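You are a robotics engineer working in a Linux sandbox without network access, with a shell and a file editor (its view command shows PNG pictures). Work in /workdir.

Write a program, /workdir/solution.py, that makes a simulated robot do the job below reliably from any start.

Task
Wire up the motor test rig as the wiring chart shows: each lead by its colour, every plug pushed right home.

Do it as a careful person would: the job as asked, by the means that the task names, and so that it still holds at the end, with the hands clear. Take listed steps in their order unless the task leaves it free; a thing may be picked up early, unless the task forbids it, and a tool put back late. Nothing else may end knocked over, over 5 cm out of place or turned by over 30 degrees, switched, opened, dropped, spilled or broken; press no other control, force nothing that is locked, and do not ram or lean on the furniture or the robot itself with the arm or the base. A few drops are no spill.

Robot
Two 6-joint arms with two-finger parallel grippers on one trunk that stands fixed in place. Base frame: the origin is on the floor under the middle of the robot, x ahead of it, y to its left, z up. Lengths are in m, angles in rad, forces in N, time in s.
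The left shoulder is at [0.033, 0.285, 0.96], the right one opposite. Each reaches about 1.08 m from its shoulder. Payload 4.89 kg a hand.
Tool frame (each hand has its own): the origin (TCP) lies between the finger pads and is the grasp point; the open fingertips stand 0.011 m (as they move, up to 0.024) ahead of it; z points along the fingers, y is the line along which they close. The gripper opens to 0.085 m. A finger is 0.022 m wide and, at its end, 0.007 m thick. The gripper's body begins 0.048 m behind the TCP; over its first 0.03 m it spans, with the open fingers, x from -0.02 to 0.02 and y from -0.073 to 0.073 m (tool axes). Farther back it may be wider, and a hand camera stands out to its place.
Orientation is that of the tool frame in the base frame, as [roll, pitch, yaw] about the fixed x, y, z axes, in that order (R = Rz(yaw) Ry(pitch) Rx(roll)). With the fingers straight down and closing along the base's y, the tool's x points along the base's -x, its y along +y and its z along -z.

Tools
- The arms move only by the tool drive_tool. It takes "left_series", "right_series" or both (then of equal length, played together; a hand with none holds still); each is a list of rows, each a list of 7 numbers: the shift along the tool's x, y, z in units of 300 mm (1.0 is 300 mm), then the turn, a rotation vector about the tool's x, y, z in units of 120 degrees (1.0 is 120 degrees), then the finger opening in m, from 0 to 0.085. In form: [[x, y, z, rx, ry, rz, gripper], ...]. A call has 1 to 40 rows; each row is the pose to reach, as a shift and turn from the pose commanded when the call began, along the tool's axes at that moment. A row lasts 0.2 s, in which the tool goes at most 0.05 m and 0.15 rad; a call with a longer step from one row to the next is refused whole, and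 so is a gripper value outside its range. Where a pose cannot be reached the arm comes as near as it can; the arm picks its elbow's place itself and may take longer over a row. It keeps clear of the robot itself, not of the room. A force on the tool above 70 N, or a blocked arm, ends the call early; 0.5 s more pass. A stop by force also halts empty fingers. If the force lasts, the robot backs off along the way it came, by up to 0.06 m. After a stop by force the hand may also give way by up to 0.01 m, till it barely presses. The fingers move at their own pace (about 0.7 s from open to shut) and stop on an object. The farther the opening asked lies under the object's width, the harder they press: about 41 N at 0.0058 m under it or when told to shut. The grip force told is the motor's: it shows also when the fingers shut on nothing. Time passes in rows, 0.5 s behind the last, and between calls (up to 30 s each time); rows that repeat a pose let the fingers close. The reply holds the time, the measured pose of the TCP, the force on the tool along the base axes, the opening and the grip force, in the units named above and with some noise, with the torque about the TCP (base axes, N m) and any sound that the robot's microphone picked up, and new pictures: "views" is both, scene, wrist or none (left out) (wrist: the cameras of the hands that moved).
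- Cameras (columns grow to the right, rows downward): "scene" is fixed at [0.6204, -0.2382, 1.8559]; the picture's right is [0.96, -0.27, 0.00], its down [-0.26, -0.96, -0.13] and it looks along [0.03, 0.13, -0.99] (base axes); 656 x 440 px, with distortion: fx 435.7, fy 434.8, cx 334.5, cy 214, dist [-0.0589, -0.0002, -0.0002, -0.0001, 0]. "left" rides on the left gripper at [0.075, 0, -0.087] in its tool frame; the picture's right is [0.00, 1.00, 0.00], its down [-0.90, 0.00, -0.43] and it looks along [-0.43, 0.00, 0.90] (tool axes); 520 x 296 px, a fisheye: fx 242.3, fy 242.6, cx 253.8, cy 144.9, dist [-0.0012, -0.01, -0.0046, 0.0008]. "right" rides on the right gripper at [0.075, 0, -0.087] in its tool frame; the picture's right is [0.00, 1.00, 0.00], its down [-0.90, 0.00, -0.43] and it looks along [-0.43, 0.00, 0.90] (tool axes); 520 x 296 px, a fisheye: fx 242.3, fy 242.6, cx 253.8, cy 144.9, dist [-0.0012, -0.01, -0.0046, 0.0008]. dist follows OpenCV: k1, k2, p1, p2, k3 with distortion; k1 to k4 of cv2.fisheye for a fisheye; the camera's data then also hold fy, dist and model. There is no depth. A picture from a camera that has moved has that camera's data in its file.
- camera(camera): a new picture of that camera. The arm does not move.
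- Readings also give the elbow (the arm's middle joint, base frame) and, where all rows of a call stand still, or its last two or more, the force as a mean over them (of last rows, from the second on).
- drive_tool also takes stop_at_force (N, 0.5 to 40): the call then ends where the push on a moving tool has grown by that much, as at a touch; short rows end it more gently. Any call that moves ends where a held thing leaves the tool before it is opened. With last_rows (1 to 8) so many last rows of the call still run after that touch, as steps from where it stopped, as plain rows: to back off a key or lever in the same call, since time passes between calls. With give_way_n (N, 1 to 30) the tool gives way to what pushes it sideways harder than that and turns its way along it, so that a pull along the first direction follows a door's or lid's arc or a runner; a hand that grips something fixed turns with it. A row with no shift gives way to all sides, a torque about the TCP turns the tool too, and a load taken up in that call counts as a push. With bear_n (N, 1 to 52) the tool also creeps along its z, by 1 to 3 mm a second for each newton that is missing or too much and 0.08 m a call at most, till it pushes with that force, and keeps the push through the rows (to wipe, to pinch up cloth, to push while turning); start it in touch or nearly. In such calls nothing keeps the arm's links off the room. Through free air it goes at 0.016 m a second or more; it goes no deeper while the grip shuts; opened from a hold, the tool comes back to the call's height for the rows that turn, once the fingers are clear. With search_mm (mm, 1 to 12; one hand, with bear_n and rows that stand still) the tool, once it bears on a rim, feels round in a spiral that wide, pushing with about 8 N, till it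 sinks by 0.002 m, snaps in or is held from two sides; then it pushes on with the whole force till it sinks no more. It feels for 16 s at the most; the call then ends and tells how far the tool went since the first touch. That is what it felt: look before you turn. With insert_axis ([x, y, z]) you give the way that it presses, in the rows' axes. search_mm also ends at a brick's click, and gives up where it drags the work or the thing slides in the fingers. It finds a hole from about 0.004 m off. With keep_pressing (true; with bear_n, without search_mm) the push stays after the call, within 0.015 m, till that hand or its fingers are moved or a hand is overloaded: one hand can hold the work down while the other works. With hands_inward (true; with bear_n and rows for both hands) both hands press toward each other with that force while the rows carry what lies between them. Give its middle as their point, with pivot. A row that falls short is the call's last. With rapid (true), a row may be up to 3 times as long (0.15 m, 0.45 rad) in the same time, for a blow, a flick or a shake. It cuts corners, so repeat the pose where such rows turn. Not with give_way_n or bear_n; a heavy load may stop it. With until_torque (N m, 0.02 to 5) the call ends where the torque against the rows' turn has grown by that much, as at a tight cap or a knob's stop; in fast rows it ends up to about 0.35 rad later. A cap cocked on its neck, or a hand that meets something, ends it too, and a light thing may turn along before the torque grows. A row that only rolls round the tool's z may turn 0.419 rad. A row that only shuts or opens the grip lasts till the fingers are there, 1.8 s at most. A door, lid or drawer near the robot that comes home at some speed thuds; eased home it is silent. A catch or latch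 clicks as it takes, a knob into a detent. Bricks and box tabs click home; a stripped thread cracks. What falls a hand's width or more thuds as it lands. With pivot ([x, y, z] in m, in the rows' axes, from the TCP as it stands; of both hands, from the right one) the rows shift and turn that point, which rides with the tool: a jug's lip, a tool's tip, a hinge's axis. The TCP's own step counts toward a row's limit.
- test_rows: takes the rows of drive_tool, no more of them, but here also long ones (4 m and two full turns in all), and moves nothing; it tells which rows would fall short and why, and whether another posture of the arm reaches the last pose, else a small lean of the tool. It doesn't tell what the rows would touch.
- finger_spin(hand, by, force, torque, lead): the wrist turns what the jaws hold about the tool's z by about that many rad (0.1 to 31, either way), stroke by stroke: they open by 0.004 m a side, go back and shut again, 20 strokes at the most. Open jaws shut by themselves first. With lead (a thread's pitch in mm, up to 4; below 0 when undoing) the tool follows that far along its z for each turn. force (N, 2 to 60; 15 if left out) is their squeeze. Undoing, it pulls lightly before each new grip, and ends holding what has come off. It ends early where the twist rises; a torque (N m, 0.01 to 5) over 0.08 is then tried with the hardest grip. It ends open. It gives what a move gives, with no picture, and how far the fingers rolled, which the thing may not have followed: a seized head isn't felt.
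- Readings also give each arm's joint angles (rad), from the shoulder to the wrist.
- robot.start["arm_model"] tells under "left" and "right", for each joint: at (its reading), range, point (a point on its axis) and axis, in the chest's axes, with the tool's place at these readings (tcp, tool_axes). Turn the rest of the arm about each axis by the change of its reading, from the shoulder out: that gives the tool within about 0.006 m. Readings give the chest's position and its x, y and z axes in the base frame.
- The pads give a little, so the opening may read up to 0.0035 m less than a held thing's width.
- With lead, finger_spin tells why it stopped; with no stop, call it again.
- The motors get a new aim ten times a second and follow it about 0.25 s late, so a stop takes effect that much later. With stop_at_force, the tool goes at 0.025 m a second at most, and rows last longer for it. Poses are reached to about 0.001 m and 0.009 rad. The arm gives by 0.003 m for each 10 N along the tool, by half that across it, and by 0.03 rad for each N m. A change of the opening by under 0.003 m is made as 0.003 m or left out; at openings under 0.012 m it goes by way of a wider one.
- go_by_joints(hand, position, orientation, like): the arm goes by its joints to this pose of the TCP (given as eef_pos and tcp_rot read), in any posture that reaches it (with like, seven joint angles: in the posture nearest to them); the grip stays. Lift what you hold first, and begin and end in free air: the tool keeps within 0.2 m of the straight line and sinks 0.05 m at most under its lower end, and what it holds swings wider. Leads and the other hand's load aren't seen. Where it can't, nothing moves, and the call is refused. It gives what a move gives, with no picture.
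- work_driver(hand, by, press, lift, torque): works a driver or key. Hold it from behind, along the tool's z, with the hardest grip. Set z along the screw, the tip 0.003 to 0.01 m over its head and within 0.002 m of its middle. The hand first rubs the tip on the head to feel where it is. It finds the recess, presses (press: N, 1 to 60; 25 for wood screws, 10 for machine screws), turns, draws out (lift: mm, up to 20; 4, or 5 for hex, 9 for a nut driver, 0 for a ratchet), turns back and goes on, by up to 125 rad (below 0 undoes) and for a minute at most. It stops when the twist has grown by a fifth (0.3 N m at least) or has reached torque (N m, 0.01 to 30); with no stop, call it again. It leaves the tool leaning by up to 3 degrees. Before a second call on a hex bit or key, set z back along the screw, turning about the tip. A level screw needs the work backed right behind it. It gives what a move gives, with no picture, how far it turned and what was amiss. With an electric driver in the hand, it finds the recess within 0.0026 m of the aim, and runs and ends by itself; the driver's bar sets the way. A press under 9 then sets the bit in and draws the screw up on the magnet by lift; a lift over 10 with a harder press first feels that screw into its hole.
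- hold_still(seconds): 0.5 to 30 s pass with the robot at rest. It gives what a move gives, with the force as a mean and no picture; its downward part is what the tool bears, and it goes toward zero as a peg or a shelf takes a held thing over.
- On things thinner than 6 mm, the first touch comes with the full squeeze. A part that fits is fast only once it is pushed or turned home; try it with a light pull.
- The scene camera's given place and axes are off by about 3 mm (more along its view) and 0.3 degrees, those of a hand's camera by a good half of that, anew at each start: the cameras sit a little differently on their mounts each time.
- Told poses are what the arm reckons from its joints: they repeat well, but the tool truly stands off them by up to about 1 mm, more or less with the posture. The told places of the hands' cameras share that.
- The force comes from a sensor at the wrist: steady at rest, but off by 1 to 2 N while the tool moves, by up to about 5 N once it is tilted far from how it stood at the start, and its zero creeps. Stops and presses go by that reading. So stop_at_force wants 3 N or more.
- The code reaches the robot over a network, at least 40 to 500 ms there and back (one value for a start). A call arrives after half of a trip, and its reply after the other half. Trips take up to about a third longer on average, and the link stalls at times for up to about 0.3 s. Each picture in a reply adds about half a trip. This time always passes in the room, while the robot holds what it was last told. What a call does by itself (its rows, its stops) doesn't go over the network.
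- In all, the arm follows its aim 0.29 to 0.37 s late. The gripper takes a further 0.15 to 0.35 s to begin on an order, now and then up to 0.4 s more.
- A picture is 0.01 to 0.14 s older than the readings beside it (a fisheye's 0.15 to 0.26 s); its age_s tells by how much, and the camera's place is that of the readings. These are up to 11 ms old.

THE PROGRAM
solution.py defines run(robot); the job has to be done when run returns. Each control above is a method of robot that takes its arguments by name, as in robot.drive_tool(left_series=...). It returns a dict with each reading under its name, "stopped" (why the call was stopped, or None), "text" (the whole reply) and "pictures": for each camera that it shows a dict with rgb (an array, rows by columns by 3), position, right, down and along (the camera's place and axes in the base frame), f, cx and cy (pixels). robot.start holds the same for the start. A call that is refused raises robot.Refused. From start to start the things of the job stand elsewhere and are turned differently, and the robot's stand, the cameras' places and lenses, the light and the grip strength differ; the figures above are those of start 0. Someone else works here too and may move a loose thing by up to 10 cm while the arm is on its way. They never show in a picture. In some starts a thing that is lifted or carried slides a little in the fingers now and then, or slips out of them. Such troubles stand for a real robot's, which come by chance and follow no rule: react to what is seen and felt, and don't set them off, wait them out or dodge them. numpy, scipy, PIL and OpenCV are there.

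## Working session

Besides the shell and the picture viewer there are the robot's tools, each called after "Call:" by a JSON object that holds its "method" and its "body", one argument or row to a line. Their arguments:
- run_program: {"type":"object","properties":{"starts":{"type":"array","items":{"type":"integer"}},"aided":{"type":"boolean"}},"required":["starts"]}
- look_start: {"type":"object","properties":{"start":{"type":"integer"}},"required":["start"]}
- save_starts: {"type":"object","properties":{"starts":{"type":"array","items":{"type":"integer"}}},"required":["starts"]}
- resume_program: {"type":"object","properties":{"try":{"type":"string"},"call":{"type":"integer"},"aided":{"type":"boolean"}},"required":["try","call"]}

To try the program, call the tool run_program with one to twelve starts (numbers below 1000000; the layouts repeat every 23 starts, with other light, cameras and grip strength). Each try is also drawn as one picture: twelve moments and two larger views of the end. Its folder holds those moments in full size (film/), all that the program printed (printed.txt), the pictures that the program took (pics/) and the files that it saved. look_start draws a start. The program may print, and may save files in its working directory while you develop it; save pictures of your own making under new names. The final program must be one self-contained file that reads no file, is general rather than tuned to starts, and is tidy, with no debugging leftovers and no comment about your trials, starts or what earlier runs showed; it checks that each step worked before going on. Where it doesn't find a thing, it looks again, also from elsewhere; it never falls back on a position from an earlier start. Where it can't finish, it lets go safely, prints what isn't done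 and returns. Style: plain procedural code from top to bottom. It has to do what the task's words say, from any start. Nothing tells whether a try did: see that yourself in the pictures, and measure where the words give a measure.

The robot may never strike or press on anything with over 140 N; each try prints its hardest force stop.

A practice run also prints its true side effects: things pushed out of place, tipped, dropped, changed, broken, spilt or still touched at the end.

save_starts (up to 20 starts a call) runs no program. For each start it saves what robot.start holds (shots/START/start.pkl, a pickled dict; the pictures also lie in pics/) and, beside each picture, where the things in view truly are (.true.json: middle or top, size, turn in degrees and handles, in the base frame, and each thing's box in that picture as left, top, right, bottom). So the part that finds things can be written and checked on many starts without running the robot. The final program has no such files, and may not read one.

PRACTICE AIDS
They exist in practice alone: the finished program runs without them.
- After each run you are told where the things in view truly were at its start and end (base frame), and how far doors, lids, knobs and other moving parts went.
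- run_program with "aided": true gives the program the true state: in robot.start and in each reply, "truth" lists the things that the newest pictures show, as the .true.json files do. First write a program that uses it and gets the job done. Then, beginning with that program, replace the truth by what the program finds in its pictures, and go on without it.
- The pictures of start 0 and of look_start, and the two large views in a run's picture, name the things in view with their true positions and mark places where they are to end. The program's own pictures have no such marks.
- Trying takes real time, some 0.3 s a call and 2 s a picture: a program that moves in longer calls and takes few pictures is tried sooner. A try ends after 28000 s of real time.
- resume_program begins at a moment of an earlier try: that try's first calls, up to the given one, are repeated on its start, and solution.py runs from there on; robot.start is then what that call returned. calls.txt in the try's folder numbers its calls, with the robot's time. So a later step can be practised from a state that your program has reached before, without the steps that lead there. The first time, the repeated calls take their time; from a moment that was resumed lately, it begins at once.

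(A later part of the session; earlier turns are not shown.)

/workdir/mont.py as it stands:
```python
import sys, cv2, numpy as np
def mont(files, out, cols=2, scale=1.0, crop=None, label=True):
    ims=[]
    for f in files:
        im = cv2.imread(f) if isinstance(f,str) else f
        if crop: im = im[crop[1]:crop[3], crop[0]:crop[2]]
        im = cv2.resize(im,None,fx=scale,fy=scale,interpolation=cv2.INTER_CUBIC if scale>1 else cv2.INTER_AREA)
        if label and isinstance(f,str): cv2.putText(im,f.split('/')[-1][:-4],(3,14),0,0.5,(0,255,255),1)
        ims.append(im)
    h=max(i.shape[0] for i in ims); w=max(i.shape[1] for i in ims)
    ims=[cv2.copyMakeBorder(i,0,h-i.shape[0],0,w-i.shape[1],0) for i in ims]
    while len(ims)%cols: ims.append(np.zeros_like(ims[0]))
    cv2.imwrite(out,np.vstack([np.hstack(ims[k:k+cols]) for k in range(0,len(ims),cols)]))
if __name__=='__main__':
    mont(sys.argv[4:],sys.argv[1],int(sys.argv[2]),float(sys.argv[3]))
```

```bash
cd /workdir && cat src/c_see.py
```

```text
# ---------------------------------------------------------------- pictures

def look(w, hand):
    """A new picture of this hand's camera, its mount corrected, in colours relative to the bench top."""
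    pic = dict(w.robot.camera(camera=hand)['pictures'][hand])
    u, _, vt = np.linalg.svd([pic['right'], pic['down'], pic['along']])
    pic['axes'] = u @ vt
    pic['tool'], pic['width'] = tool_pose(w, hand), opening(w, hand)
    pic['position'] = pic['position'] + pic['tool'][1] @ w.mount[hand]
    rgb = pic['rgb'].astype(np.float32) + 4
    rows, columns = rgb.shape[:2]
    pic['log'] = np.log(rgb / np.median(rgb[:int(0.57 * rows), columns // 6:-columns // 6].reshape(-1, 3), axis=0))
    pic['clear'] = past_the_fingers(pic)
    return pic


def past_the_fingers(pic):
    """The pixels that show the room, not the gripper or the lens's rim."""
    mask = np.zeros(pic['rgb'].shape[:2], np.uint8)
    cv2.circle(mask, (int(pic['cx']), int(pic['cy'])), int(0.98 * pic['f']), 1, -1)
    tcp, R = pic['tool']
    gap, tip = pic['width'] / 2, tip_reach(pic['width']) - 0.001
    finger = [(0, 0), (0.008, 0), (0.015, -0.012), (0.015, -0.04), (0, -0.04)]
    link = [(0.003, -0.038), (0.033, -0.035), (0.06, -0.07), (0.003, -0.07)]
    for side in (-1, 1):
        for outline, half in ((finger, 0.011), (link, 0.016)):
            corners = np.array([(x, side * (gap + y), tip + z) for x in (-half, half) for y, z in outline])
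            cv2.fillConvexPoly(mask, cv2.convexHull(project(pic, tcp + corners @ R.T).round().astype(np.int32)), 0)
    mask[-12:] = 0
    return cv2.erode(mask, np.ones((3, 3), np.uint8)) > 0


def mount_error(pics):
    """How far the camera stands off its told place, from the outline of its own open fingers."""
    pic = pics[-1]
    tcp, R = pic['tool']
    grey = np.median([p['rgb'].mean(axis=2) for p in pics], axis=0).astype(np.float32)
    edges = []
    for side in (-1, 1):
        y = side * (pic['width'] / 2 + 0.0003)
        for a, b, out in (((0.0096, y + side * 0.002, 0.01), (0.0096, y + side * 0.0055, 0.01), (0, 0, 1)),
                          ((0.006, y, 0.01), (-0.008, y, 0.01), (0, 0, 1)),
                          ((-0.0118, y, 0.006), (-0.0118, y, -0.016), (-1, 0, 0))):
            edges += [(p, np.subtract(b, a), out) for p in np.linspace(a, b, 6)]
    points, alongs, outs = np.array(edges).transpose(1, 0, 2)

    def pixels(p, mm):
        return project(pic, tcp + (p - mm / 1000) @ R.T)

    mm = np.zeros(3)
    for reach in (10, 4, 3):
        uv = pixels(points, mm)
        t = pixels(points + 0.05 * alongs, mm) - uv
        n = np.c_[-t[:, 1], t[:, 0]] / np.linalg.norm(t, axis=1)[:, None]
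        n *= np.sign(np.sum(n * (pixels(points + 0.001 * outs, mm) - uv), axis=1))[:, None]
        s = np.arange(-reach, reach + 0.01, 0.25)
        q = (uv[:, None] + s[None, :, None] * n[:, None]).astype(np.float32)
        profiles = cv2.remap(grey, q[..., 0], q[..., 1], cv2.INTER_CUBIC)
        slope = np.gradient(cv2.GaussianBlur(profiles, (0, 1), 2), axis=1)
        weight = np.clip(slope - 0.6 * slope.max(axis=1, keepdims=True), 0, None) + 1e-9
        seen = uv + n * (weight @ s / weight.sum(axis=1))[:, None]
        mm = least_squares(lambda x: np.r_[np.sum((pixels(points, x) - seen) * n, axis=1), 0.15 * x],
                           mm, loss='cauchy', f_scale=0.5).x
    return mm / 1000


def hues_of(pic, blur):
    logs = cv2.GaussianBlur(pic['log'], (0, 0), blur)
    return logs[..., 0] - logs[..., 1], logs[..., 1] - logs[..., 2], logs.max(axis=2)


def shares(pic):
    """For each lead, how much each pixel looks like it, from 0 to 1."""
    if 'shares' not in pic:
        rg, gb, light = hues_of(pic, 0.6)
        out = {}
        for colour, hue in HUES.items():
            size = np.hypot(*hue)
            along, across = (rg * hue[0] + gb * hue[1]) / size, np.abs(rg * hue[1] - gb * hue[0]) / size
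            out[colour] = (np.clip(along / (0.85 * size), 0, 1)
                           * np.clip(1.6 - across / (0.07 + 0.3 * np.abs(along)), 0, 1))
        around = cv2.morphologyEx(light, cv2.MORPH_CLOSE, cv2.getStructuringElement(cv2.MORPH_ELLIPSE, (37, 37)))
        out['black'] = (np.clip((0.8 - np.exp(light - around)) / 0.36, 0, 1)
                        * np.clip((0.42 - np.hypot(rg + 0.05, gb + 0.17)) / 0.15, 0, 1))
        pic['shares'] = {colour: share.astype(np.float32) for colour, share in out.items()}
    return pic['shares']


# ---------------------------------------------------------------- the rig

def ring_blobs(pic):
    rg, gb, _ = hues_of(pic, 0.8)
    out = {}
    for colour, mask in (('red', rg > 0.4), ('green', (rg < -0.3) & (gb > 0.05))):
        _, _, stats, middles = cv2.connectedComponentsWithStats((mask & pic['clear']).astype(np.uint8))
        out[colour] = middles[(stats[:, 4] >= 8) & (stats[:, 4] <= 900)]
    return out


def guess_rig(pics):
    """Take each two red spots for each two red sockets, and keep the pose that explains most spots."""
    blobs = [ring_blobs(pic) for pic in pics]
    reds = [place for place, colour in zip(RING_PLACES, RING_COLOURS) if colour == 'red']
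    best, best_score = None, 6
    for pic, spots in zip(pics, blobs):
        downs = [d / -d[2] for d in rays(pic, spots['red']) if d[2] < -0.1]
        for d1, d2 in [(d1, d2) for d1 in downs for d2 in downs if d1[1] > d2[1]]:
            yaw = np.arctan2(d2[0] - d1[0], d1[1] - d2[1])
            for a, b in [(a, b) for a in reds for b in reds if a < b and abs(yaw) < 0.7]:
                drop = (b - a) / np.linalg.norm(d1 - d2)
                rig = np.r_[pic['position'] + drop * d1 + a * heading(yaw)[1], yaw]
                score = sum(max(0, 1 - (np.linalg.norm(found[colour] - uv, axis=1).min() / 5) ** 2)
                            for other, found in zip(pics, blobs)
                            for uv, colour in zip(project(other, sockets_of(rig)), RING_COLOURS)
                            if len(found.get(colour, ())))
                if score > best_score:
                    best, best_score = rig, score
    return best


def find_ring(pic, near, yaw):
    """The pixel of the middle of the socket ring near this point, or None."""
    cell, n, k = 0.0005, 36, 24
    g = np.arange(-n, n + 1) * cell
    left = heading(yaw)[1]
    grid = near + g[None, :, None] * left + g[:, None, None] * UP
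    if sample(pic, pic['clear'].astype(np.float32), grid).min() < 0.5:
        return None
    patch = sample(pic, np.exp(pic['log']), grid)
    r = np.hypot(g[None], g[:, None])
    face = np.median(patch[(r > 0.012) & (r < 0.016)], axis=0)
    ink = np.median(patch[(r > 0.003) & (r < 0.007)], axis=0) - face
    share = np.clip((patch - face) @ ink / max(ink @ ink, 0.01), -0.2, 1.2).astype(np.float32)
    r = r[n - k:n + k + 1, n - k:n + k + 1]
    rim = np.where((r > 0.006) & (r < 0.012), np.clip((0.009 - r) / 0.001, -1, 1), 0)
    rim = np.where(rim > 0, rim / rim[rim > 0].sum(), rim / -rim[rim < 0].sum()).astype(np.float32)
    score = cv2.matchTemplate(share, rim, cv2.TM_CCORR)
    j, i = np.unravel_index(np.argmax(score), score.shape)
    if score[j, i] < 0.4 or min(i, j) == 0 or max(i, j) == len(score) - 1:
        return None
    across, up = [at - (n - k) + 0.5 * (a - c) / min(a - 2 * b + c, -1e-9)
                  for at, (a, b, c) in ((i, score[j, i - 1:i + 2]), (j, score[j - 1:j + 2, i]))]
    return project(pic, near + cell * (across * left + up * UP))


def fit_rig(pics, rig):
    """The rig's pose that best explains the rings in these pictures, or None."""
    ahead, left = heading(rig[3])
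    for _ in range(2):
        seen = [(pic, i, find_ring(pic, socket, rig[3])) for pic in pics for i, socket in enumerate(sockets_of(rig))
                if abs((socket - pic['position']) @ left) < 1.1 * (socket - pic['position']) @ ahead]
        seen = [s for s in seen if s[2] is not None]
        if len({i for _, i, _ in seen}) < 4:
            return None
        fit = least_squares(lambda x: np.concatenate([project(pic, sockets_of(x)[i]) - uv for pic, i, uv in seen]),
                            rig, loss='soft_l1', f_scale=0.5)
        rig = fit.x
    return rig if np.median(np.abs(fit.fun)) < 1 else None


def wire_rows(pic, rig):
    """How many lines across the chart meet its wires in each order, counting those that meet all ten."""
    votes = Counter()
    along, rise = np.meshgrid(np.arange(-0.1, 0.7, 0.001), np.arange(-0.12, 0.14, 0.001))
    for slant in np.arange(-0.08, 0.081, 0.02):
        height = rise + slant * (along - 0.3)
        grid = before_rig(rig, along, -0.28 - 0.55 * height, 0.135 + 0.83 * height)
        sheet = cv2.GaussianBlur(sample(pic, np.exp(pic['log']), grid), (0, 0), 1)
        ink = 1 - sheet / (cv2.morphologyEx(sheet, cv2.MORPH_CLOSE, np.ones((1, 17))) + 1e-6)
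        for row in ink * sample(pic, pic['clear'].astype(np.float32), grid)[..., None]:
            peaks = find_peaks(row.max(axis=1), height=0.25, distance=8)[0]
            wires = [COLOURS[k] for k in np.argmax(row[peaks] @ INKS.T, axis=1)]
            if sorted(wires) == sorted(2 * COLOURS):
                votes[tuple(wires)] += 1
    return votes
```

```bash
cd /workdir && cat src/d_plug.py src/e_plan.py
```

```text
# ---------------------------------------------------------------- the plugs

def placed(plug, part):
    return plug[:3] + part @ axes_of(*plug[3:]).T


def outside_by(pic, corners, pixels):
    """How many pixels these lie outside the outline of a convex solid."""
    uv = cv2.convexHull(project(pic, corners).astype(np.float32))[:, 0].astype(float)
    t = np.roll(uv, -1, axis=0) - uv
    n = np.c_[t[:, 1], -t[:, 0]] / (np.linalg.norm(t, axis=1)[:, None] + 1e-9)
    return (n @ pixels.T - np.sum(n * uv, axis=1)[:, None]).max(axis=0)


def off_plug(pic, plug, pixels):
    return np.minimum(outside_by(pic, placed(plug, BODY), pixels), outside_by(pic, placed(plug, SLEEVE), pixels))


def plug_pixels(pic, colour, plug, margin):
    """The pixels round a plug, their share of its colour, and their weight (low where another lead covers them)."""
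    rows, columns = pic['clear'].shape
    scale = pic['f'] / np.linalg.norm(plug[:3] - pic['position'])
    u, v = project(pic, plug[:3])
    r = 1.3 * scale * (0.035 + margin)
    us, vs = np.meshgrid(np.arange(max(0, int(u - r)), min(columns, int(u + r))),
                         np.arange(max(0, int(v - r)), min(rows, int(v + r))))
    pixels = np.c_[us.ravel(), vs.ravel()][pic['clear'][vs.ravel(), us.ravel()]]
    off = off_plug(pic, plug, pixels)
    ends = np.minimum(outside_by(pic, placed(plug, NOSE), pixels), outside_by(pic, placed(plug, TAIL), pixels))
    pixels = pixels[(off < margin * scale + 1.5) & ((ends > 0.5) | (off < 0) | (margin > 0.01))]
    at = pixels[:, 1], pixels[:, 0]
    other = np.max([shares(pic)[c][at] for c in HUES if c != colour], axis=0)
    return pixels, shares(pic)[colour][at], np.clip(1.3 - 2 * other, 0.15, 1)


def fit_plug(pics, colour, guess, spread):
    """The plug's pose whose outline fits these pictures, and the overlap in each.

    spread: how far it may lie from the guess, along its own axes and in yaw and pitch.
    """
    unit = np.diag([0.001, 0.001, 0.001, 0.03, 0.03])
    prior = 0.7 * np.diag(unit) / spread
    unit[:3, :3] *= 0
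    unit[:3, :3] += 0.001 * axes_of(guess[3]).T
    x = np.zeros(5)
    for margin, soft in ((0.007, 1.2), (0.005, 0.65)):
        views = [(pic, *plug_pixels(pic, colour, guess + x @ unit, margin)) for pic in pics]

        def drawn(x, pic, pixels):
            return 0.5 - 0.5 * np.tanh(off_plug(pic, guess + x @ unit, pixels) / (2 * soft))

        def misfit(x):
            return np.concatenate([(drawn(x, pic, pixels) - share) * weight
                                   for pic, pixels, share, weight in views] + [prior * x])

        def slopes(x):
            here = misfit(x)
            return np.array([(misfit(x + 0.05 * e) - here) / 0.05 for e in np.eye(5)]).T

        x = x + least_squares(lambda d: misfit(x + d), np.zeros(5), lambda d: slopes(x + d),
                              max_nfev=12, ftol=1e-3, x_scale=3.0).x
    overlaps = [np.minimum(drawn(x, pic, pixels), share) @ weight
                / max(np.maximum(drawn(x, pic, pixels), share) @ weight, 50)
                for pic, pixels, share, weight in views]
    return guess + x @ unit, min(overlaps)


def hide(pic, rig, plugged):
    """A copy of the picture in which the rig and the plugs in these sockets count as unseen."""
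    mask = pic['clear'].astype(np.uint8)
    solids = [before_rig(rig, *box((along, along + 0.033), (-0.1, 0.002), (0.012, 0.08)).T)
              for along in -0.03 + 0.033 * np.arange(20)]
    solids += [placed(in_socket(rig, i), box((-0.033, 0.02), (-0.0095, 0.0095), (-0.0095, 0.0095))) for i in plugged]
    for corners in solids:
        cv2.fillConvexPoly(mask, cv2.convexHull(project(pic, corners).round().astype(np.int32)), 0)
    return dict(pic, shares=shares(pic), clear=mask > 0)


def plug_at(pic, colour, place):
    """The lying plug that best explains the blot at this place, and its overlap."""
    pixels, share, weight = plug_pixels(pic, colour, np.r_[place, 0, 0], 0.025)
    trials = [np.r_[place + shift * heading(yaw)[0], yaw, 0]
              for yaw in np.arange(-12, 12) * np.pi / 12 for shift in (-0.004, 0.002, 0.008)]
    trials.sort(key=lambda t: -(share - 0.5) * weight @ (off_plug(pic, t, pixels) < 0))
    other_way = next(t for t in trials if np.cos(t[3] - trials[0][3]) < 0)
    fits = [fit_plug([pic], colour, t, [0.02, 0.02, 0.0003, 1, 0.01]) for t in (trials[0], other_way)]
    return max(fits, key=lambda fit: fit[1])


def bench_grid(rig, cell, up):
    return before_rig(rig, *np.meshgrid(np.arange(*BENCH_SPAN, cell), np.arange(-0.1, BENCH_DEPTH, cell)), up)


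def find_plugs(pic, colour, rig):
    """The loose plugs of this colour in a picture, as (pose, overlap)."""
    cell = 0.002
    grid = bench_grid(rig, cell, HALF_WIDTH)
    own = sample(pic, shares(pic)[colour] * pic['clear'], grid) > 0.5
    covered = sample(pic, lead_share(pic), grid) > 0.4
    seen = own | covered & (cv2.morphologyEx(own.astype(np.uint8), cv2.MORPH_CLOSE, np.ones((5, 5))) > 0)
    sight = pic['position'] - grid
    seen &= np.linalg.norm(sight, axis=2) < 1.8 * sight[..., 2]
    depth = cell * cv2.GaussianBlur(cv2.distanceTransform(seen.astype(np.uint8), cv2.DIST_L2, 5), (0, 0), 2.5)
    peaks = (depth > 0.003) & (depth < 0.014) & (depth >= cv2.dilate(depth, np.ones((11, 11))))
    fits = [plug_at(pic, colour, place) for place in grid[peaks][np.argsort(-depth[peaks])][:5]]
    return [(plug, overlap) for plug, overlap in fits if overlap > 0.6]


def loose_plugs(pics, colour, rig):
    """The loose plugs of this colour in these pictures, the plainest first."""
    plugs = []
    for plug, _ in sorted((f for pic in pics for f in find_plugs(pic, colour, rig)), key=lambda f: -f[1]):
        if all(np.linalg.norm(plug[:3] - p[:3]) > 0.014 for p in plugs):
            plugs.append(np.r_[plug[:3], wrap(plug[3]), 0])
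    return plugs


def gap_at(pic, colour, rig, index):
    """How far the plug in this socket stands out from home; None if there is none."""
    pic = hide(pic, rig, [])
    fits = [fit_plug([pic], colour, in_socket(rig, index, PIN - gap), [0.01, 0.0007, 0.0001, 0.04, 0.005])
            for gap in (0.0, 0.008)]
    plug, overlap = max(fits, key=lambda fit: fit[1])
    gap = from_rig(rig, plug[:3])[1] - HALF_LENGTH
    return gap if overlap > 0.6 and abs(gap) < PIN else None


# ---------------------------------------------------------------- what is in the way

def lead_share(pic, but=None):
    return np.max([share for colour, share in shares(pic).items() if colour != but], axis=0)


def in_all(pics, images, points):
    """Which points show in the image of the nearest camera that sees them, and about there in the others' too."""
    seen = np.array([sample(pic, pic['clear'].astype(np.float32), points) > 0.9 for pic in pics])
    far = np.array([np.linalg.norm(points - pic['position'], axis=-1) for pic in pics]) + 10 * ~seen
    exact = np.array([sample(pic, image, points) > 0.35 for pic, image in zip(pics, images)])
    about = np.array([sample(pic, cv2.dilate(image, np.ones((3, 3))), points) > 0.25 for pic, image in zip(pics, images)])
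    return np.any(seen, axis=0) & np.all(np.where(far == far.min(axis=0), exact, about | ~seen), axis=0)


def cords_near(pics, colour, plug):
    """The points that other cords take up round a plug: along it, across it, and above the bench.

    The first picture is the one taken from straight behind the plug.
    """
    points = box(np.arange(-0.05, 0.0601, 0.0025), np.arange(-0.0225, 0.0226, 0.0025), np.arange(0.002, 0.05, 0.004))
    grid = placed(plug, points - HALF_WIDTH * UP).reshape(19, -1, 3)
    taken = in_all(pics, [lead_share(pic) for pic in pics], grid).ravel()
    foreign = in_all(pics[:1], [lead_share(pics[0], colour)], grid).ravel()
    return points[taken & ((np.abs(points[:, 1]) > 0.011) | foreign & (points[:, 0] < 0.018))]


def has_room(w, pose):
    """Whether the gripper, ajar, can come straight down to this pose past the rig, the plugs in it and the bin."""
    behind = np.arange(0, 0.2, 0.006)
    thick = np.interp(behind, [0.033, 0.036, 0.1, 0.102], [0.011, 0.018, 0.02, 0.04])
    broad = np.interp(behind, [0, 0.012, 0.033, 0.036, 0.07], [0.021, 0.028, 0.028, 0.046, 0.073])
    points = [box(np.linspace(-x, x, 5), np.linspace(-y, y, 13), [tip_reach(AJAR) - z])
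              for x, y, z in zip(thick, broad, behind)]
    camera = box(np.linspace(0.05, 0.095, 4), np.linspace(-0.025, 0.025, 5), (-0.107, -0.087, -0.07))
    along, back, up = from_rig(w.rig, pose[0] + np.concatenate([*points, camera]) @ pose[1].T)
    rig = (along > -0.06) & (along < RING_PLACES[-1] + 0.05) & (
        (back < 0.017) & (up < 0.017) | (back < 0.004) & (up < 0.084) | (back < -0.02) & (up < 0.13))
    plugs = [(np.abs(along - RING_PLACES[i]) < 0.011) & (back < 0.052) & (up < SOCKET_HEIGHT + 0.011) for i in w.plugged]
    return not np.any([rig, *plugs, (along < BENCH_SPAN[0]) & (up < BIN_HEIGHT)])


# ---------------------------------------------------------------- the order of work

def cord_between(one, other):
    """Roughly how a lead lies between two plugs."""
    t = np.linspace(0, 1, 60)[:, None]
    a, b = (placed(plug, np.array([[0.017, 0, 0], [-0.031, 0, 0], [-1.031, 0, 0]])) for plug in (one, other))
    apart = b[1] - a[1]
    splay = apart / np.linalg.norm(apart) * max(0.0, 0.5 - 2 * np.linalg.norm(apart))
    for size in np.arange(0.02, 0.32, 0.01):
        curve = ((1 - t) ** 3 * a[1] + 3 * t * (1 - t) ** 2 * (a[1] + size * (a[2] - a[1] - splay))
                 + 3 * t * t * (1 - t) * (b[1] + size * (b[2] - b[1] + splay)) + t ** 3 * b[1])
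        if np.linalg.norm(np.diff(curve, axis=0), axis=1).sum() > CORD_LENGTH:
            break
    return np.r_[np.linspace(a[0], a[1], 6), curve, np.linspace(b[1], b[0], 6)]


def pair_up(w, loose):
    """A loose plug for each open socket, so that no lead's ends cross."""
    plugs = {}
    for colour, found in loose.items():
        sockets = [i for i in open_sockets(w) if w.wiring[i] == colour]
        found = sorted(found[:len(sockets)], key=lambda plug: from_rig(w.rig, plug[:3])[0])
        if len(found) == 1:
            sockets.sort(key=lambda i: abs(RING_PLACES[i] - from_rig(w.rig, found[0][:3])[0]))
        plugs.update(zip(sockets, found))
    return plugs


def next_socket(w, plugs):
    """The socket to fill first, in the order that lays the fewest cords over plugs still to be taken.

    A socket that has given trouble makes way for the others.
    """
    mate = {i: j for i, j in permutations(range(len(w.wiring)), 2) if w.wiring[i] == w.wiring[j]}

    def end(i, done):
        return plugs[i] if i in plugs and not done else in_socket(w.rig, i)

    @lru_cache(None)
    def covers(i, done, mate_done, j):
        cord = cord_between(end(i, done), end(mate[i], mate_done))
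        return np.exp(-(np.linalg.norm((cord - plugs[j][:3])[:, :2], axis=1).min() / 0.03) ** 2)

    def cost(j, left):
        passes = mate[j] in left and (from_rig(w.rig, plugs[mate[j]][:3])[0] - RING_PLACES[j]) * (mate[j] - j) < 0.03
        return 0.3 * passes + sum(covers(i, i not in left, mate[i] not in left, j) for i in mate
                                  if i < mate[i] and j not in (i, mate[i]) and not {i, mate[i]} <= left)

    @lru_cache(None)
    def best(left):
        return min((cost(j, left) + best(left - {j}) for j in left), default=0)

    every = frozenset(plugs)
    return min(every, key=lambda j: cost(j, every) + best(every - {j}) + 0.4 * (w.tries[j] // 3))


def open_sockets(w):
    return [i for i in range(len(w.wiring)) if i not in w.plugged]
```

```bash
cd /workdir && cat src/f_job.py
```

```text
# ---------------------------------------------------------------- looking round

def facing_rig(w, along, back, up, lean):
    return before_rig(w.rig, along, back, up), tool_axes(w.rig[3], lean)


def raised(w, hand, up=0.16):
    """The hand's pose, lifted to this height above the bench if it is lower."""
    pose = w.aim[hand]
    return shifted(pose, max(0, up - from_rig(w.rig, pose[0])[2]) * UP)


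def go_to(w, hand, pose):
    """Bring this hand, ajar, to a pose in free air, and the other one out of its way."""
    other = HANDS[hand == 'left']
    aside = facing_rig(w, {'left': -0.12, 'right': 0.6}[other], 0.33, 0.33, 0)
    there = drive(w, {hand: [raised(w, hand, 0.12), pose], other: [aside]}, {hand: AJAR})
    if there:
        settle(w, hand, pose)
    return there


def look_along_rig(w):
    pics = {hand: [] for hand in HANDS}
    for alongs in ((0.05, 0.39), (0.21, 0.55)):
        drive(w, {hand: [facing_rig(w, along, 0.07, 0.13, 0.45)] for hand, along in zip(HANDS, alongs)})
        for hand in HANDS:
            pics[hand].append(look(w, hand))
    return pics


def locate_rig(w):
    """Find the rig, and measure it with each hand's own camera."""
    for x, y, z, lean in ((0.66, 0.2, 1.0, 0.55), (0.55, 0.3, 1.1, 0.6), (0.72, 0.17, 1.02, 0.3)):
        drive(w, {hand: [(np.array([x, SIDE[hand] * y, z]), tool_axes(0, lean))] for hand in HANDS})
        far = {hand: look(w, hand) for hand in HANDS}
        w.rig = guess_rig(list(far.values()))
        if w.rig is None:
            continue
        near = look_along_rig(w)
        for hand in HANDS:
            error = mount_error([far[hand], *near[hand]])
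            w.mount[hand] += error
            for pic in (far[hand], *near[hand]):
                pic['position'] = pic['position'] + pic['tool'][1] @ error
            rough = fit_rig([far[hand]], w.rig)
            w.rigs[hand] = fit_rig(near[hand], w.rig if rough is None else rough)
        if all(rig is not None for rig in w.rigs.values()):
            w.rig = np.mean(list(w.rigs.values()), axis=0)
            return True
    return False


def read_chart(w):
    """Read which lead goes to each socket."""
    votes = Counter()
    for alongs, back, up in (((0.16, 0.44), 0.0, 0.27), ((0.05, 0.33), 0.0, 0.27), ((0.25, 0.53), 0.0, 0.27),
                             ((0.1, 0.4), 0.08, 0.25), ((0.2, 0.5), 0.08, 0.3)):
        drive(w, {hand: [raised(w, hand, 0.2), facing_rig(w, along, back, up, 0.9)] for hand, along in zip(HANDS, alongs)})
        for hand in HANDS:
            votes += wire_rows(look(w, hand), w.rig)
        note('chart', votes)
        for wiring, count in votes.most_common(1):
            if count >= max(8, 0.8 * sum(votes.values())):
                w.wiring = wiring
                return True
    return False


def survey(w, turn):
    """Both hands' pictures of the bench from above; each turn has its own places."""
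    apart, back, up, lean = ((0.2, 0.13, 0.27, -0.1), (0.3, 0.2, 0.24, 0.05), (0.14, 0.08, 0.24, -0.1))[turn % 3]
    drive(w, {hand: [raised(w, hand), facing_rig(w, 0.3 - SIDE[hand] * apart, back, up, lean)] for hand in HANDS},
          {hand: WIDE for hand in HANDS})
    return [hide(look(w, hand), w.rig, w.plugged) for hand in HANDS]


# ---------------------------------------------------------------- taking a plug

def grasp_pose(w, hand, plug, lean, along=0.0):
    """The tool's pose with its fingertips just over the bench, on both sides of this plug."""
    R = tool_axes(plug[3], lean)
    bench = w.rigs[hand][2] - SOCKET_HEIGHT
    tip = np.r_[plug[:2], bench + 0.0012 + 0.011 * abs(np.sin(lean))] + (along - 0.002) * heading(plug[3])[0]
    return tip - tip_reach(2 * HALF_WIDTH) * R[:, 2], R


def way_in(w, hand, plug, cords, leans, entries=(0.0,)):
    """The lean, and how far ahead of the plug's middle the fingers find room to come down; or None."""
    for lean, entry in product(leans, entries):
        x, slope = cords[:, 0] + 0.002 - entry, cords[:, 2] * np.tan(lean)
        if np.sum((x < 0.012 - np.minimum(slope, 0)) & (x > -0.012 - np.maximum(slope, 0))) < 3:
            poses = [grasp_pose(w, hand, plug, lean, along) for along in (entry, -0.012)]
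            if all(has_room(w, pose) for pose in poses) and can_reach(w, hand, *poses):
                return lean, entry
    return None


def best_hand(w, index, plug):
    """The hand that is best placed for this plug and socket, and the leans that suit both; none may."""
    options = []
    for hand in HANDS:
        at_socket = {lean: ease(w, hand, facing_rig(w, RING_PLACES[index], 0.022, 0.072, lean)) for lean in PLUG_LEANS}
        leans = [lean for lean in PLUG_LEANS if at_socket[lean] > 0.4 and abs(plug[3]) < 2.3
                 and way_in(w, hand, plug, NO_CORDS, [lean])]
        comfort = min(at_socket[leans[0]], ease(w, hand, grasp_pose(w, hand, plug, leans[0]))) if leans else 0
        options.append((comfort, hand, leans))
    return max(options)[1:]


def come_down(w, hand, pose):
    return (move(w, hand, shifted(pose, 0.04 * UP), shifted(pose, 0.02 * UP), step=0.02, hold=0)
            and move(w, hand, pose, step=0.003, stop_at_force=7))


def go_up(w, hand):
    set_grip(w, hand, AJAR)
    move(w, hand, raised(w, hand, 0.12))


def holds_plug(w, hand):
    return abs(opening(w, hand) - 2 * HALF_WIDTH) < 0.001


def take(w, hand, colour, plug, leans, pics):
    """Take this plug by its sides. Tells 'held', 'blocked' or 'missed'."""
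    if not go_to(w, hand, shifted(grasp_pose(w, hand, plug, leans[0]), 0.1 * UP)):
        return 'blocked'
    high = hide(look(w, hand), w.rig, w.plugged)
    seen, overlap = fit_plug([high], colour, plug, [0.01, 0.01, 0.001, 0.3, 0.01])
    report(w, 'high', hand, colour, seen, overlap)
    if overlap < 0.55 or np.linalg.norm(seen[:3] - plug[:3]) > 0.008:
        return 'missed'
    plug = np.r_[seen[:2], w.rigs[hand][2] - SOCKET_HEIGHT + HALF_WIDTH, seen[3], 0]
    way = way_in(w, hand, plug, cords_near([high, *pics], colour, plug), leans, np.arange(0, 0.041, 0.004))
    note('way', way, len(cords_near([high, *pics], colour, plug)))
    if way is None:
        return 'blocked'
    lean, entry = way
    if not come_down(w, hand, grasp_pose(w, hand, plug, lean, entry)):
        return 'missed'
    if entry and not move(w, hand, *(grasp_pose(w, hand, plug, lean, along) for along in (-0.008, 0)), step=0.006):
        return 'missed'
    low = look(w, hand)
    seen, overlap = fit_plug([low], colour, plug, [0.01, 0.01, 0.0001, 0.3, 0.003])
    report(w, 'down', hand, colour, seen, overlap)
    off = axes_of(plug[3]).T @ (seen[:3] - plug[:3])
    top = placed(seen, box(np.linspace(-0.011, 0.007, 10), (-0.004, 0, 0.004), [HALF_WIDTH]))
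    note('off', off.round(4), in_all([low], [lead_share(low, colour)], top[None]).sum())
    if overlap < 0.5 or abs(off[0]) > 0.004 or abs(off[1]) > 0.005:
        return 'missed'
    if in_all([low], [lead_share(low, colour)], top[None]).sum() > 2:
        return 'blocked'
    set_grip(w, hand, 0)
    p, R = tool_pose(w, hand)
    w.held = R.T @ (seen[:3] - p) * [1, 0, 1], yaw_and_lean(R)[1]
    return 'held' if holds_plug(w, hand) else 'missed'


def tool_for(w, plug):
    """The tool's pose that puts the held plug at this pose."""
    offset, lean = w.held
    R = tool_axes(plug[3], lean)
    return plug[:3] - R @ offset, R


def held_plug(w, hand):
    p, R = tool_pose(w, hand)
    yaw, lean = yaw_and_lean(R)
    return np.r_[p + R @ w.held[0], yaw, lean - w.held[1]]


# ---------------------------------------------------------------- plugging in

def carry(w, hand, index):
    """Draw the held plug out from under other cords, and bring it over them all to before its socket."""
    rig, start = w.rigs[hand], w.aim[hand]
    out = heading(yaw_and_lean(start[1])[0])[0] + heading(rig[3])[0]
    drawn = shifted(start, 0.002 * UP - 0.03 * out / np.linalg.norm(out))
    lifted = shifted(drawn, 0.095 * UP)
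    near = tool_for(w, in_socket(rig, index, -0.012))
    over = shifted(tool_for(w, in_socket(rig, index, -0.03)), 0.05 * UP)
    tethered = any(w.wiring[i] == w.wiring[index] for i in w.plugged)
    guard = {'stop_at_force': 12} if tethered else {}
    if not move(w, hand, drawn, lifted, over, near, step=0.02, **guard):
        if holds_plug(w, hand):
            put_down(w, hand, drawn)
        return False
    settle(w, hand, near)
    return holds_plug(w, hand)


def sits_right(w, hand, colour):
    """Whether the held plug has kept its place in the fingers, as far as the camera can tell."""
    expected = held_plug(w, hand)
    seen, overlap = fit_plug([look(w, hand)], colour, expected, [0.01, 0.001, 0.0002, 0.02, 0.005])
    report(w, 'front', hand, colour, seen, overlap)
    return overlap < 0.6 or np.linalg.norm(seen[:3] - expected[:3]) < 0.004


def depth(w, hand):
    """How deep the held plug's pin stands behind the rig's face."""
    return HALF_LENGTH + PIN - from_rig(w.rigs[hand], held_plug(w, hand)[:3])[1]


def push(w, hand, to, newtons):
    """Push the held plug straight on to this depth, or till it resists so much."""
    way = (to - depth(w, hand)) * heading(w.rigs[hand][3])[0]
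    free = move(w, hand, shifted(w.aim[hand], way), step=0.0015, stop_at_force=newtons)
    note('push', to, newtons, free, 'depth', round(depth(w, hand) * 1000, 1), force(w, hand).round(1), w.snapped)


def feel_in(w, hand):
    """Get the pin's tip into the socket before it."""
    push(w, hand, 0.007, 10)
    if -0.004 < depth(w, hand) < 0.003:
        axis = w.aim[hand][1].T @ heading(w.rigs[hand][3])[0]
        move(w, hand, w.aim[hand], bear_n=10, search_mm=5, insert_axis=axis.tolist())
        w.aim[hand] = tool_pose(w, hand)
        note('searched', round(depth(w, hand) * 1000, 1), force(w, hand).round(1))
    return depth(w, hand) >= 0.003


def grip_at_rig(w, hand, index, gap):
    """Take a plug that stands out of its socket by this gap."""
    lean = PLUG_LEANS[0]
    w.held = tool_axes(0, lean).T @ [0.002, 0, 0.002] + [0, 0, tip_reach(2 * HALF_WIDTH)], lean
    pose = tool_for(w, in_socket(w.rigs[hand], index, PIN - gap))
    return (go_to(w, hand, shifted(pose, 0.05 * UP)) and come_down(w, hand, pose)
            and set_grip(w, hand, 0) and holds_plug(w, hand))


def push_home(w, hand, index):
    """Push the held plug till it snaps home, let go, and look. One that still stands out is taken again."""
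    for newtons in (28, 38):
        push(w, hand, PIN + 0.012, newtons)
        set_grip(w, hand, AJAR)
        move(w, hand, shifted(w.aim[hand], 0.06 * UP), step=0.02)
        gap = gap_at(look(w, hand), w.wiring[index], w.rigs[hand], index)
        report(w, f'gap {gap}', hand, w.wiring[index], in_socket(w.rigs[hand], index), 0)
        if gap is None:
            return w.snapped
        if gap < (0.003 if w.snapped else 0.001):
            return True
        if not grip_at_rig(w, hand, index, gap):
            break
    return False


def inspect(w, index):
    """Look at a socket from close by, and push home a plug that stands out. Tells whether one is home."""
    hand = HANDS[int(RING_PLACES[index] > 0.3)]
    for aside, back in ((0, 0.025), (-0.03, 0.05), (0.03, 0.0)):
        go_to(w, hand, facing_rig(w, RING_PLACES[index] + aside, back, 0.135, PLUG_LEANS[0]))
        gap = gap_at(look(w, hand), w.wiring[index], w.rigs[hand], index)
        report(w, f'inspect {index} {gap}', hand, w.wiring[index], in_socket(w.rigs[hand], index), 0)
        if gap is not None and gap < (0.003 if index in w.plugged else 0.001):
            return True
    if gap is None:
        return False
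    w.snapped = False
    home = grip_at_rig(w, hand, index, gap) and push_home(w, hand, index)
    give_back(w, hand, index, [])
    return home


# ---------------------------------------------------------------- making room

def good_places(w, pics, index, points):
    """How well a loose plug for this socket would lie at these points: clear of other cords and near the socket."""
    cell = 0.004
    grid = bench_grid(w.rig, cell, 0.003)
    taken = np.zeros(grid.shape[:2], bool)
    for pic in pics:
        taken |= in_all([pic], [lead_share(pic, w.wiring[index])], grid)
    room = cell * cv2.distanceTransform((~taken).astype(np.uint8), cv2.DIST_L2, 5)
    along, back, _ = from_rig(w.rig, points)
    at = [np.clip((v / cell).astype(int), 0, n - 1) for v, n in zip((back + 0.1, along - BENCH_SPAN[0]), room.shape)]
    return np.minimum(room[at[0], at[1]], 0.035) - 0.15 * np.hypot(along - RING_PLACES[index], back - 0.13)


def stretch(w, index, points):
    """How far these points lie from the lead's other end, where that is plugged in; else 0."""
    ends = [in_socket(w.rig, i, -0.015)[:3] for i in w.plugged - {index} if w.wiring[i] == w.wiring[index]]
    return np.max([np.linalg.norm(points - end, axis=-1) for end in ends] + [0 * points[..., 0]], axis=0)


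def put_down(w, hand, pose):
    move(w, hand, shifted(pose, max(0.04, w.aim[hand][0][2] - pose[0][2]) * UP), step=0.02, stop_at_force=12)
    come_down(w, hand, pose)
    go_up(w, hand)


def give_back(w, hand, index, pics):
    """Leave the socket. A plug that is still held is drawn back and laid on a free place of the bench."""
    if not holds_plug(w, hand):
        return go_up(w, hand)
    rig, lean = w.rigs[hand], w.held[1]
    places = before_rig(rig, *box(RING_PLACES[index] + np.arange(-0.1, 0.101, 0.01), np.arange(0.1, 0.2, 0.01), [0]).T)
    score = good_places(w, pics, index, places) - (stretch(w, index, places) > 0.36)
    poses = [shifted(grasp_pose(w, hand, np.r_[place, rig[3], 0], lean), 0.002 * UP) for place in places[np.argsort(-score)]]
    out = shifted(w.aim[hand], -0.035 * heading(rig[3])[0])
    move(w, hand, out, shifted(out, 0.03 * UP), step=0.005)
    put_down(w, hand, next((pose for pose in poses if can_reach(w, hand, pose)), poses[0]))


def cord_places(w, pics, colour):
    """Poses along the stretches of this lead's cord that lie on the bench."""
    cell = 0.002
    grid = bench_grid(w.rig, cell, 0.003)
    own = in_all(pics, [shares(pic)[colour] for pic in pics], grid)
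    smooth = cv2.GaussianBlur(own.astype(np.float32), (0, 0), 2)
    back, along = np.gradient(smooth)
    bb, ba, aa = (cv2.GaussianBlur(v, (0, 0), 3) for v in (back * back, back * along, along * along))
    straight = np.hypot(aa - bb, 2 * ba) > 0.75 * (aa + bb)
    middle = own & straight & (smooth < 0.7) & (smooth > 0.85 * cv2.dilate(smooth, np.ones((3, 3))))
    yaw = w.rig[3] - 0.5 * np.arctan2(2 * ba, aa - bb)
    return np.c_[grid[middle] + (HALF_WIDTH - 0.003) * UP, yaw[middle], 0 * yaw[middle]]


def plan_tug(w, index, place, pics, plug):
    """The hand, and its poses before and after a pull that brings the plug at this place to a better one.

    The hold is on the cord, the nearer to the place the better, or on the plug itself if that is given.
    Other cords round the hold are heeded once the pictures include a close one.
    """
    colour = w.wiring[index]
    holds = cord_places(w, pics, colour)
    far = np.linalg.norm(holds[:, :3] - place, axis=1)
    holds = [holds[k] for k in np.argsort(far) if 0.045 + 0.015 * (w.tries[index] % 4) < far[k] < 0.3][::4]
    pulls = np.array([r * heading(a)[0] for r in (0.05, 0.08, 0.12) for a in np.arange(24) * np.pi / 12])
    for hold in holds if plug is None else [plug, *holds]:
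        cords = cords_near(pics, colour, hold) if len(pics) > len(HANDS) else NO_CORDS
        ways = [(hand, way_in(w, hand, hold, cords, CORD_LEANS)) for hand in HANDS]
        ways = sorted((abs(way[0]), -ease(w, hand, grasp_pose(w, hand, hold, way[0])), hand, way[0])
                      for hand, way in ways if way)
        if not ways:
            continue
        hand, lean = ways[0][2:]
        ends, far = hold[:3] + pulls, np.linalg.norm(hold[:3] - place)
        taut = np.linalg.norm(place - ends, axis=1)
        score = good_places(w, pics, index, ends + (place - ends) * (far / taut)[:, None])
        back = from_rig(w.rig, ends)[1]
        fit = (taut > far + 0.04) & (back > 0.09) & (back < BENCH_DEPTH - 0.02) & (
            stretch(w, index, ends) <= max(stretch(w, index, hold[:3]), CORD_LENGTH - 0.04 - far))
        for end in ends[fit][np.argsort(-score[fit])]:
            path = [grasp_pose(w, hand, np.r_[p, hold[3:]], lean) for p in np.linspace(hold[:3], end, 5)]
            if all(has_room(w, pose) for pose in path) and can_reach(w, hand, path[-1]):
                note('tug', hand, lean, hold.round(3), end.round(3), round(far, 3))
                return hand, path[0], path[-1]
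    return None


def draw_out(w, index, place, pics, plug=None):
    """Pull a plug that cannot be taken where it lies to a better place."""
    for closer in (True, False):
        tug = plan_tug(w, index, place, pics, plug)
        if tug is None or not go_to(w, tug[0], shifted(tug[1], 0.1 * UP)):
            return
        hand, start, stop = tug
        if closer:
            pics = [hide(look(w, hand), w.rig, w.plugged), *pics]
    if come_down(w, hand, start):
        move(w, hand, shifted(start, -0.004 * UP), step=0.0006, stop_at_force=4)
        set_grip(w, hand, 0)
        note('cord', opening(w, hand))
        if opening(w, hand) < HALF_WIDTH or plug is not None and holds_plug(w, hand):
            move(w, hand, shifted(start, 0.004 * UP), shifted(stop, 0.004 * UP), step=0.005, stop_at_force=8)
    go_up(w, hand)


def seek(w, index, pics):
    """Find a plug that does not show on the bench: it is in its socket, or where its cord goes out of sight."""
    if inspect(w, index):
        w.plugged.add(index)
        return
    points = cord_places(w, pics, w.wiring[index])[:, :3]
    if len(points):
        near = np.linalg.norm(points[:, None] - points, axis=2) < 0.04
        lopsided = np.linalg.norm(near @ points / near.sum(axis=1)[:, None] - points, axis=1)
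        order = np.argsort(-lopsided * ((stretch(w, index, points) - 0.06) ** 2 > 0.003) * (near.sum(axis=1) > 8))
        ends = []
        for k in order[:60]:
            if all(np.linalg.norm(points[k] - end) > 0.04 for end in ends):
                ends.append(points[k])
        draw_out(w, index, ends[w.tries[index] % len(ends)], pics)


# ---------------------------------------------------------------- the job

def connect(w, index, plug, pics):
    """One try at bringing this plug into this socket."""
    colour = w.wiring[index]
    hand, leans = best_hand(w, index, plug)
    result = take(w, hand, colour, plug, leans, pics) if leans else 'blocked'
    note('take', result, leans)
    if result != 'held':
        go_up(w, hand)
        if result == 'blocked' or w.tries[index] % 3 == 2:
            by_its_body = not leans and abs(plug[3]) < 1.5 and w.tries[index] % 2 == 0
            draw_out(w, index, plug[:3], pics, plug if by_its_body else None)
        return
    w.snapped = False
    if carry(w, hand, index) and sits_right(w, hand, colour) and feel_in(w, hand) and push_home(w, hand, index):
        w.plugged.add(index)
    else:
        give_back(w, hand, index, pics)


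def wire_up(w):
    """Fill the sockets one by one, till a last look finds every plug home."""
    setbacks = 0
    for _ in range(ROUNDS):
        pics = survey(w, setbacks)
        waiting = open_sockets(w)
        plugs = pair_up(w, {colour: loose_plugs(pics, colour, w.rig) for colour in {w.wiring[i] for i in waiting}})
        note('ROUND', _, 'missing', set(waiting) - set(plugs), 'tries', dict(w.tries))
        if plugs:
            index = next_socket(w, plugs)
            note('socket', index, w.wiring[index], plugs[index].round(3))
            connect(w, index, plugs[index], pics)
            w.tries[index] += 1
        elif setbacks % 3 == 2:
            index = min(waiting, key=lambda i: w.tries[i])
            seek(w, index, pics)
            w.tries[index] += 1
        setbacks = setbacks + 1 if open_sockets(w) == waiting else 0
        if not open_sockets(w):
            w.plugged -= {i for i in sorted(w.plugged) if not inspect(w, i)}
            if not open_sockets(w):
                return


def run(robot):
    w = SimpleNamespace(robot=robot, now=robot.start, rig=None, rigs={}, wiring=None, plugged=set(), tries=Counter(),
                        held=None, snapped=False, grip={hand: WIDE for hand in HANDS},
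                        mount={hand: np.zeros(3) for hand in HANDS})
    w.aim = {hand: tool_pose(w, hand) for hand in HANDS}
    if not locate_rig(w):
        print('Nothing is wired: the rig was not found.')
        return
    note('rig', w.rigs, w.mount)
    if not read_chart(w):
        print('Nothing is wired: the chart could not be read.')
        return
    wire_up(w)
    drive(w, {hand: [raised(w, hand, 0.28)] for hand in HANDS}, {hand: WIDE for hand in HANDS})
    for index in open_sockets(w):
        print(f'Not done: socket {index + 1} from the left lacks its {w.wiring[index]} plug.')
    if not open_sockets(w):
        print('All ten plugs are home.')
```

```bash
cd /workdir && cat src/z_dev.py odd.py pv.py
```

```text
import pickle, time, traceback
ROUNDS = 26
_look, _run, _drive = look, run, drive
DEV = SimpleNamespace(n=0, truth=[], log=None, t=time.time())
np.set_printoptions(suppress=True, linewidth=250)


def note(*a):
    if DEV.log is None: DEV.log = open('log.txt', 'w')
    print(*a, file=DEV.log, flush=True)


class Tap:
    def __init__(self, robot):
        self.r, self.start, self.Refused, self.calls = robot, robot.start, robot.Refused, 0
    def __getattr__(self, name):
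        def call(**kw):
            out = getattr(self.r, name)(**kw)
            self.calls += 1
            if name == 'camera': DEV.truth = out.get('truth') or []
            extra = [l for l in out['text'].split('\n') if any(k in l for k in ('sound', 'heard', 'click', 'thud', 'short', 'microphone'))]
            if extra: note('      TEXT', extra, repr(out.get('heard')))
            return out
        return call


def drive(w, paths, grips=None, **kw):
    want = {h: p[-1] for h, p in paths.items()}
    ok = _drive(w, paths, grips, **kw)
    text = f"      c{w.robot.calls} t{w.now['clock']:.1f}"
    for h in paths:
        p, R = tool_pose(w, h)
        text += f" {h[0]} {p.round(3)} e{((p - want[h][0]) * 1000).round(1)} r{(Rotation.from_matrix(R @ want[h][1].T).as_rotvec() * 1000).round(0)} F{force(w, h).round(0)} w{opening(w, h):.4f}"
    note(text, '' if ok else w.now['stopped'][:90])
    return ok


def true_plugs(colour=None):
    out = []
    for t in DEV.truth:
        if t['name'].endswith('plug') and (colour is None or t['name'].startswith(colour)):
            yaw = np.radians(t.get('yaw', 0) + 90); pitch = np.radians(90 - t.get('tilt', 90))
            out.append(np.r_[t['centre'] - 0.009 * axes_of(yaw, pitch)[:, 0], yaw, pitch])
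    return out


def look(w, hand):
    pic = _look(w, hand)
    DEV.n += 1
    pickle.dump(dict({k: v for k, v in pic.items() if k not in ('log', 'clear')}, truth=DEV.truth, hand=hand, clock=w.now['clock'],
                     rig=w.rig, rigs=w.rigs, plugged=set(w.plugged), held=w.held, call=w.robot.calls), open(f'p{DEV.n:03d}.pkl', 'wb'))
    return pic


def report(w, tag, hand, colour, plug, overlap):
    text = f"  p{DEV.n:03d} {tag} {hand[0]} {colour} {np.round(plug, 3)} ov {overlap:.2f}"
    T = true_plugs(colour)
    if T:
        t = min(T, key=lambda t: np.linalg.norm(t[:3] - plug[:3]))
        err = lambda p: np.r_[axes_of(t[3]).T @ (p[:3] - t[:3]) * 1000, np.degrees(wrap(p[3:] - t[3:]))].round(1)
        text += f' err {err(plug)}'
        if tag == 'front': text += f' held-err {err(held_plug(w, hand))}'
    note(text)


def run(robot):
    try:
        _run(Tap(robot))
    except Exception:
        note(traceback.format_exc()); print(traceback.format_exc()[-600:])
    note('real time', round(time.time() - DEV.t))
"""print the rounds of a run that did not end in a clean insertion"""
import sys,re,glob
for pat in sys.argv[1:]:
  for d in sorted(glob.glob(f'/workdir/runs/{pat}')):
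    t=open(d+'/log.txt').read(); R=re.split(r'^(?=ROUND)',t,flags=re.M)
    print('==',d.split('/')[-1],len(R)-1,'rounds', [l[:200] for l in R[0].split('\n') if l.startswith('chart')][-1][-40:] if 'chart' in R[0] else R[0][:200])
    for r in R[1:]:
        L=r.split('\n')
        stops=[l for l in L if l.startswith('      c') and 'stopped' in l and 'as much as was asked' not in l]
        main=r.split('inspect')[0]
        clean='take held' in r and main.count('push ')==2 and 'snap' in r and 'searched' not in r and not stops and 'Traceback' not in r
        if clean: continue
        out=[]
        for l in L:
            if l.startswith('ROUND'): out.append(re.sub(r' tries.*','',l).replace(' missing set()',''))
            elif l.startswith('      c'):
                if 'stopped' in l and not ('as much as' in l and 'push' in L[L.index(l)+1]): out.append('['+re.sub(r' +',' ',re.sub(r'r\[.*?\] ','',l))[:150]+']')
            elif l.strip() and 'inspect' not in l: out.append(re.sub(r' +',' ',l.replace('np.float64','')).strip()[:110])
        print(' | '.join(out))
import sys, pickle, cv2, numpy as np
from mont import mont
def load(run, n):
    return pickle.load(open(f'/workdir/runs/{run}/p{n:03d}.pkl','rb'))
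if __name__=='__main__':
    run=sys.argv[1]; cols=int(sys.argv[2]); sc=float(sys.argv[3])
    ims=[]
    for n in sys.argv[4:]:
        im=load(run,int(n))['rgb'][...,::-1].copy()
        cv2.putText(im,n,(3,14),0,0.5,(0,255,255),1); ims.append(im)
    mont(ims,'/workdir/tmp/pv.png',cols,sc)
```

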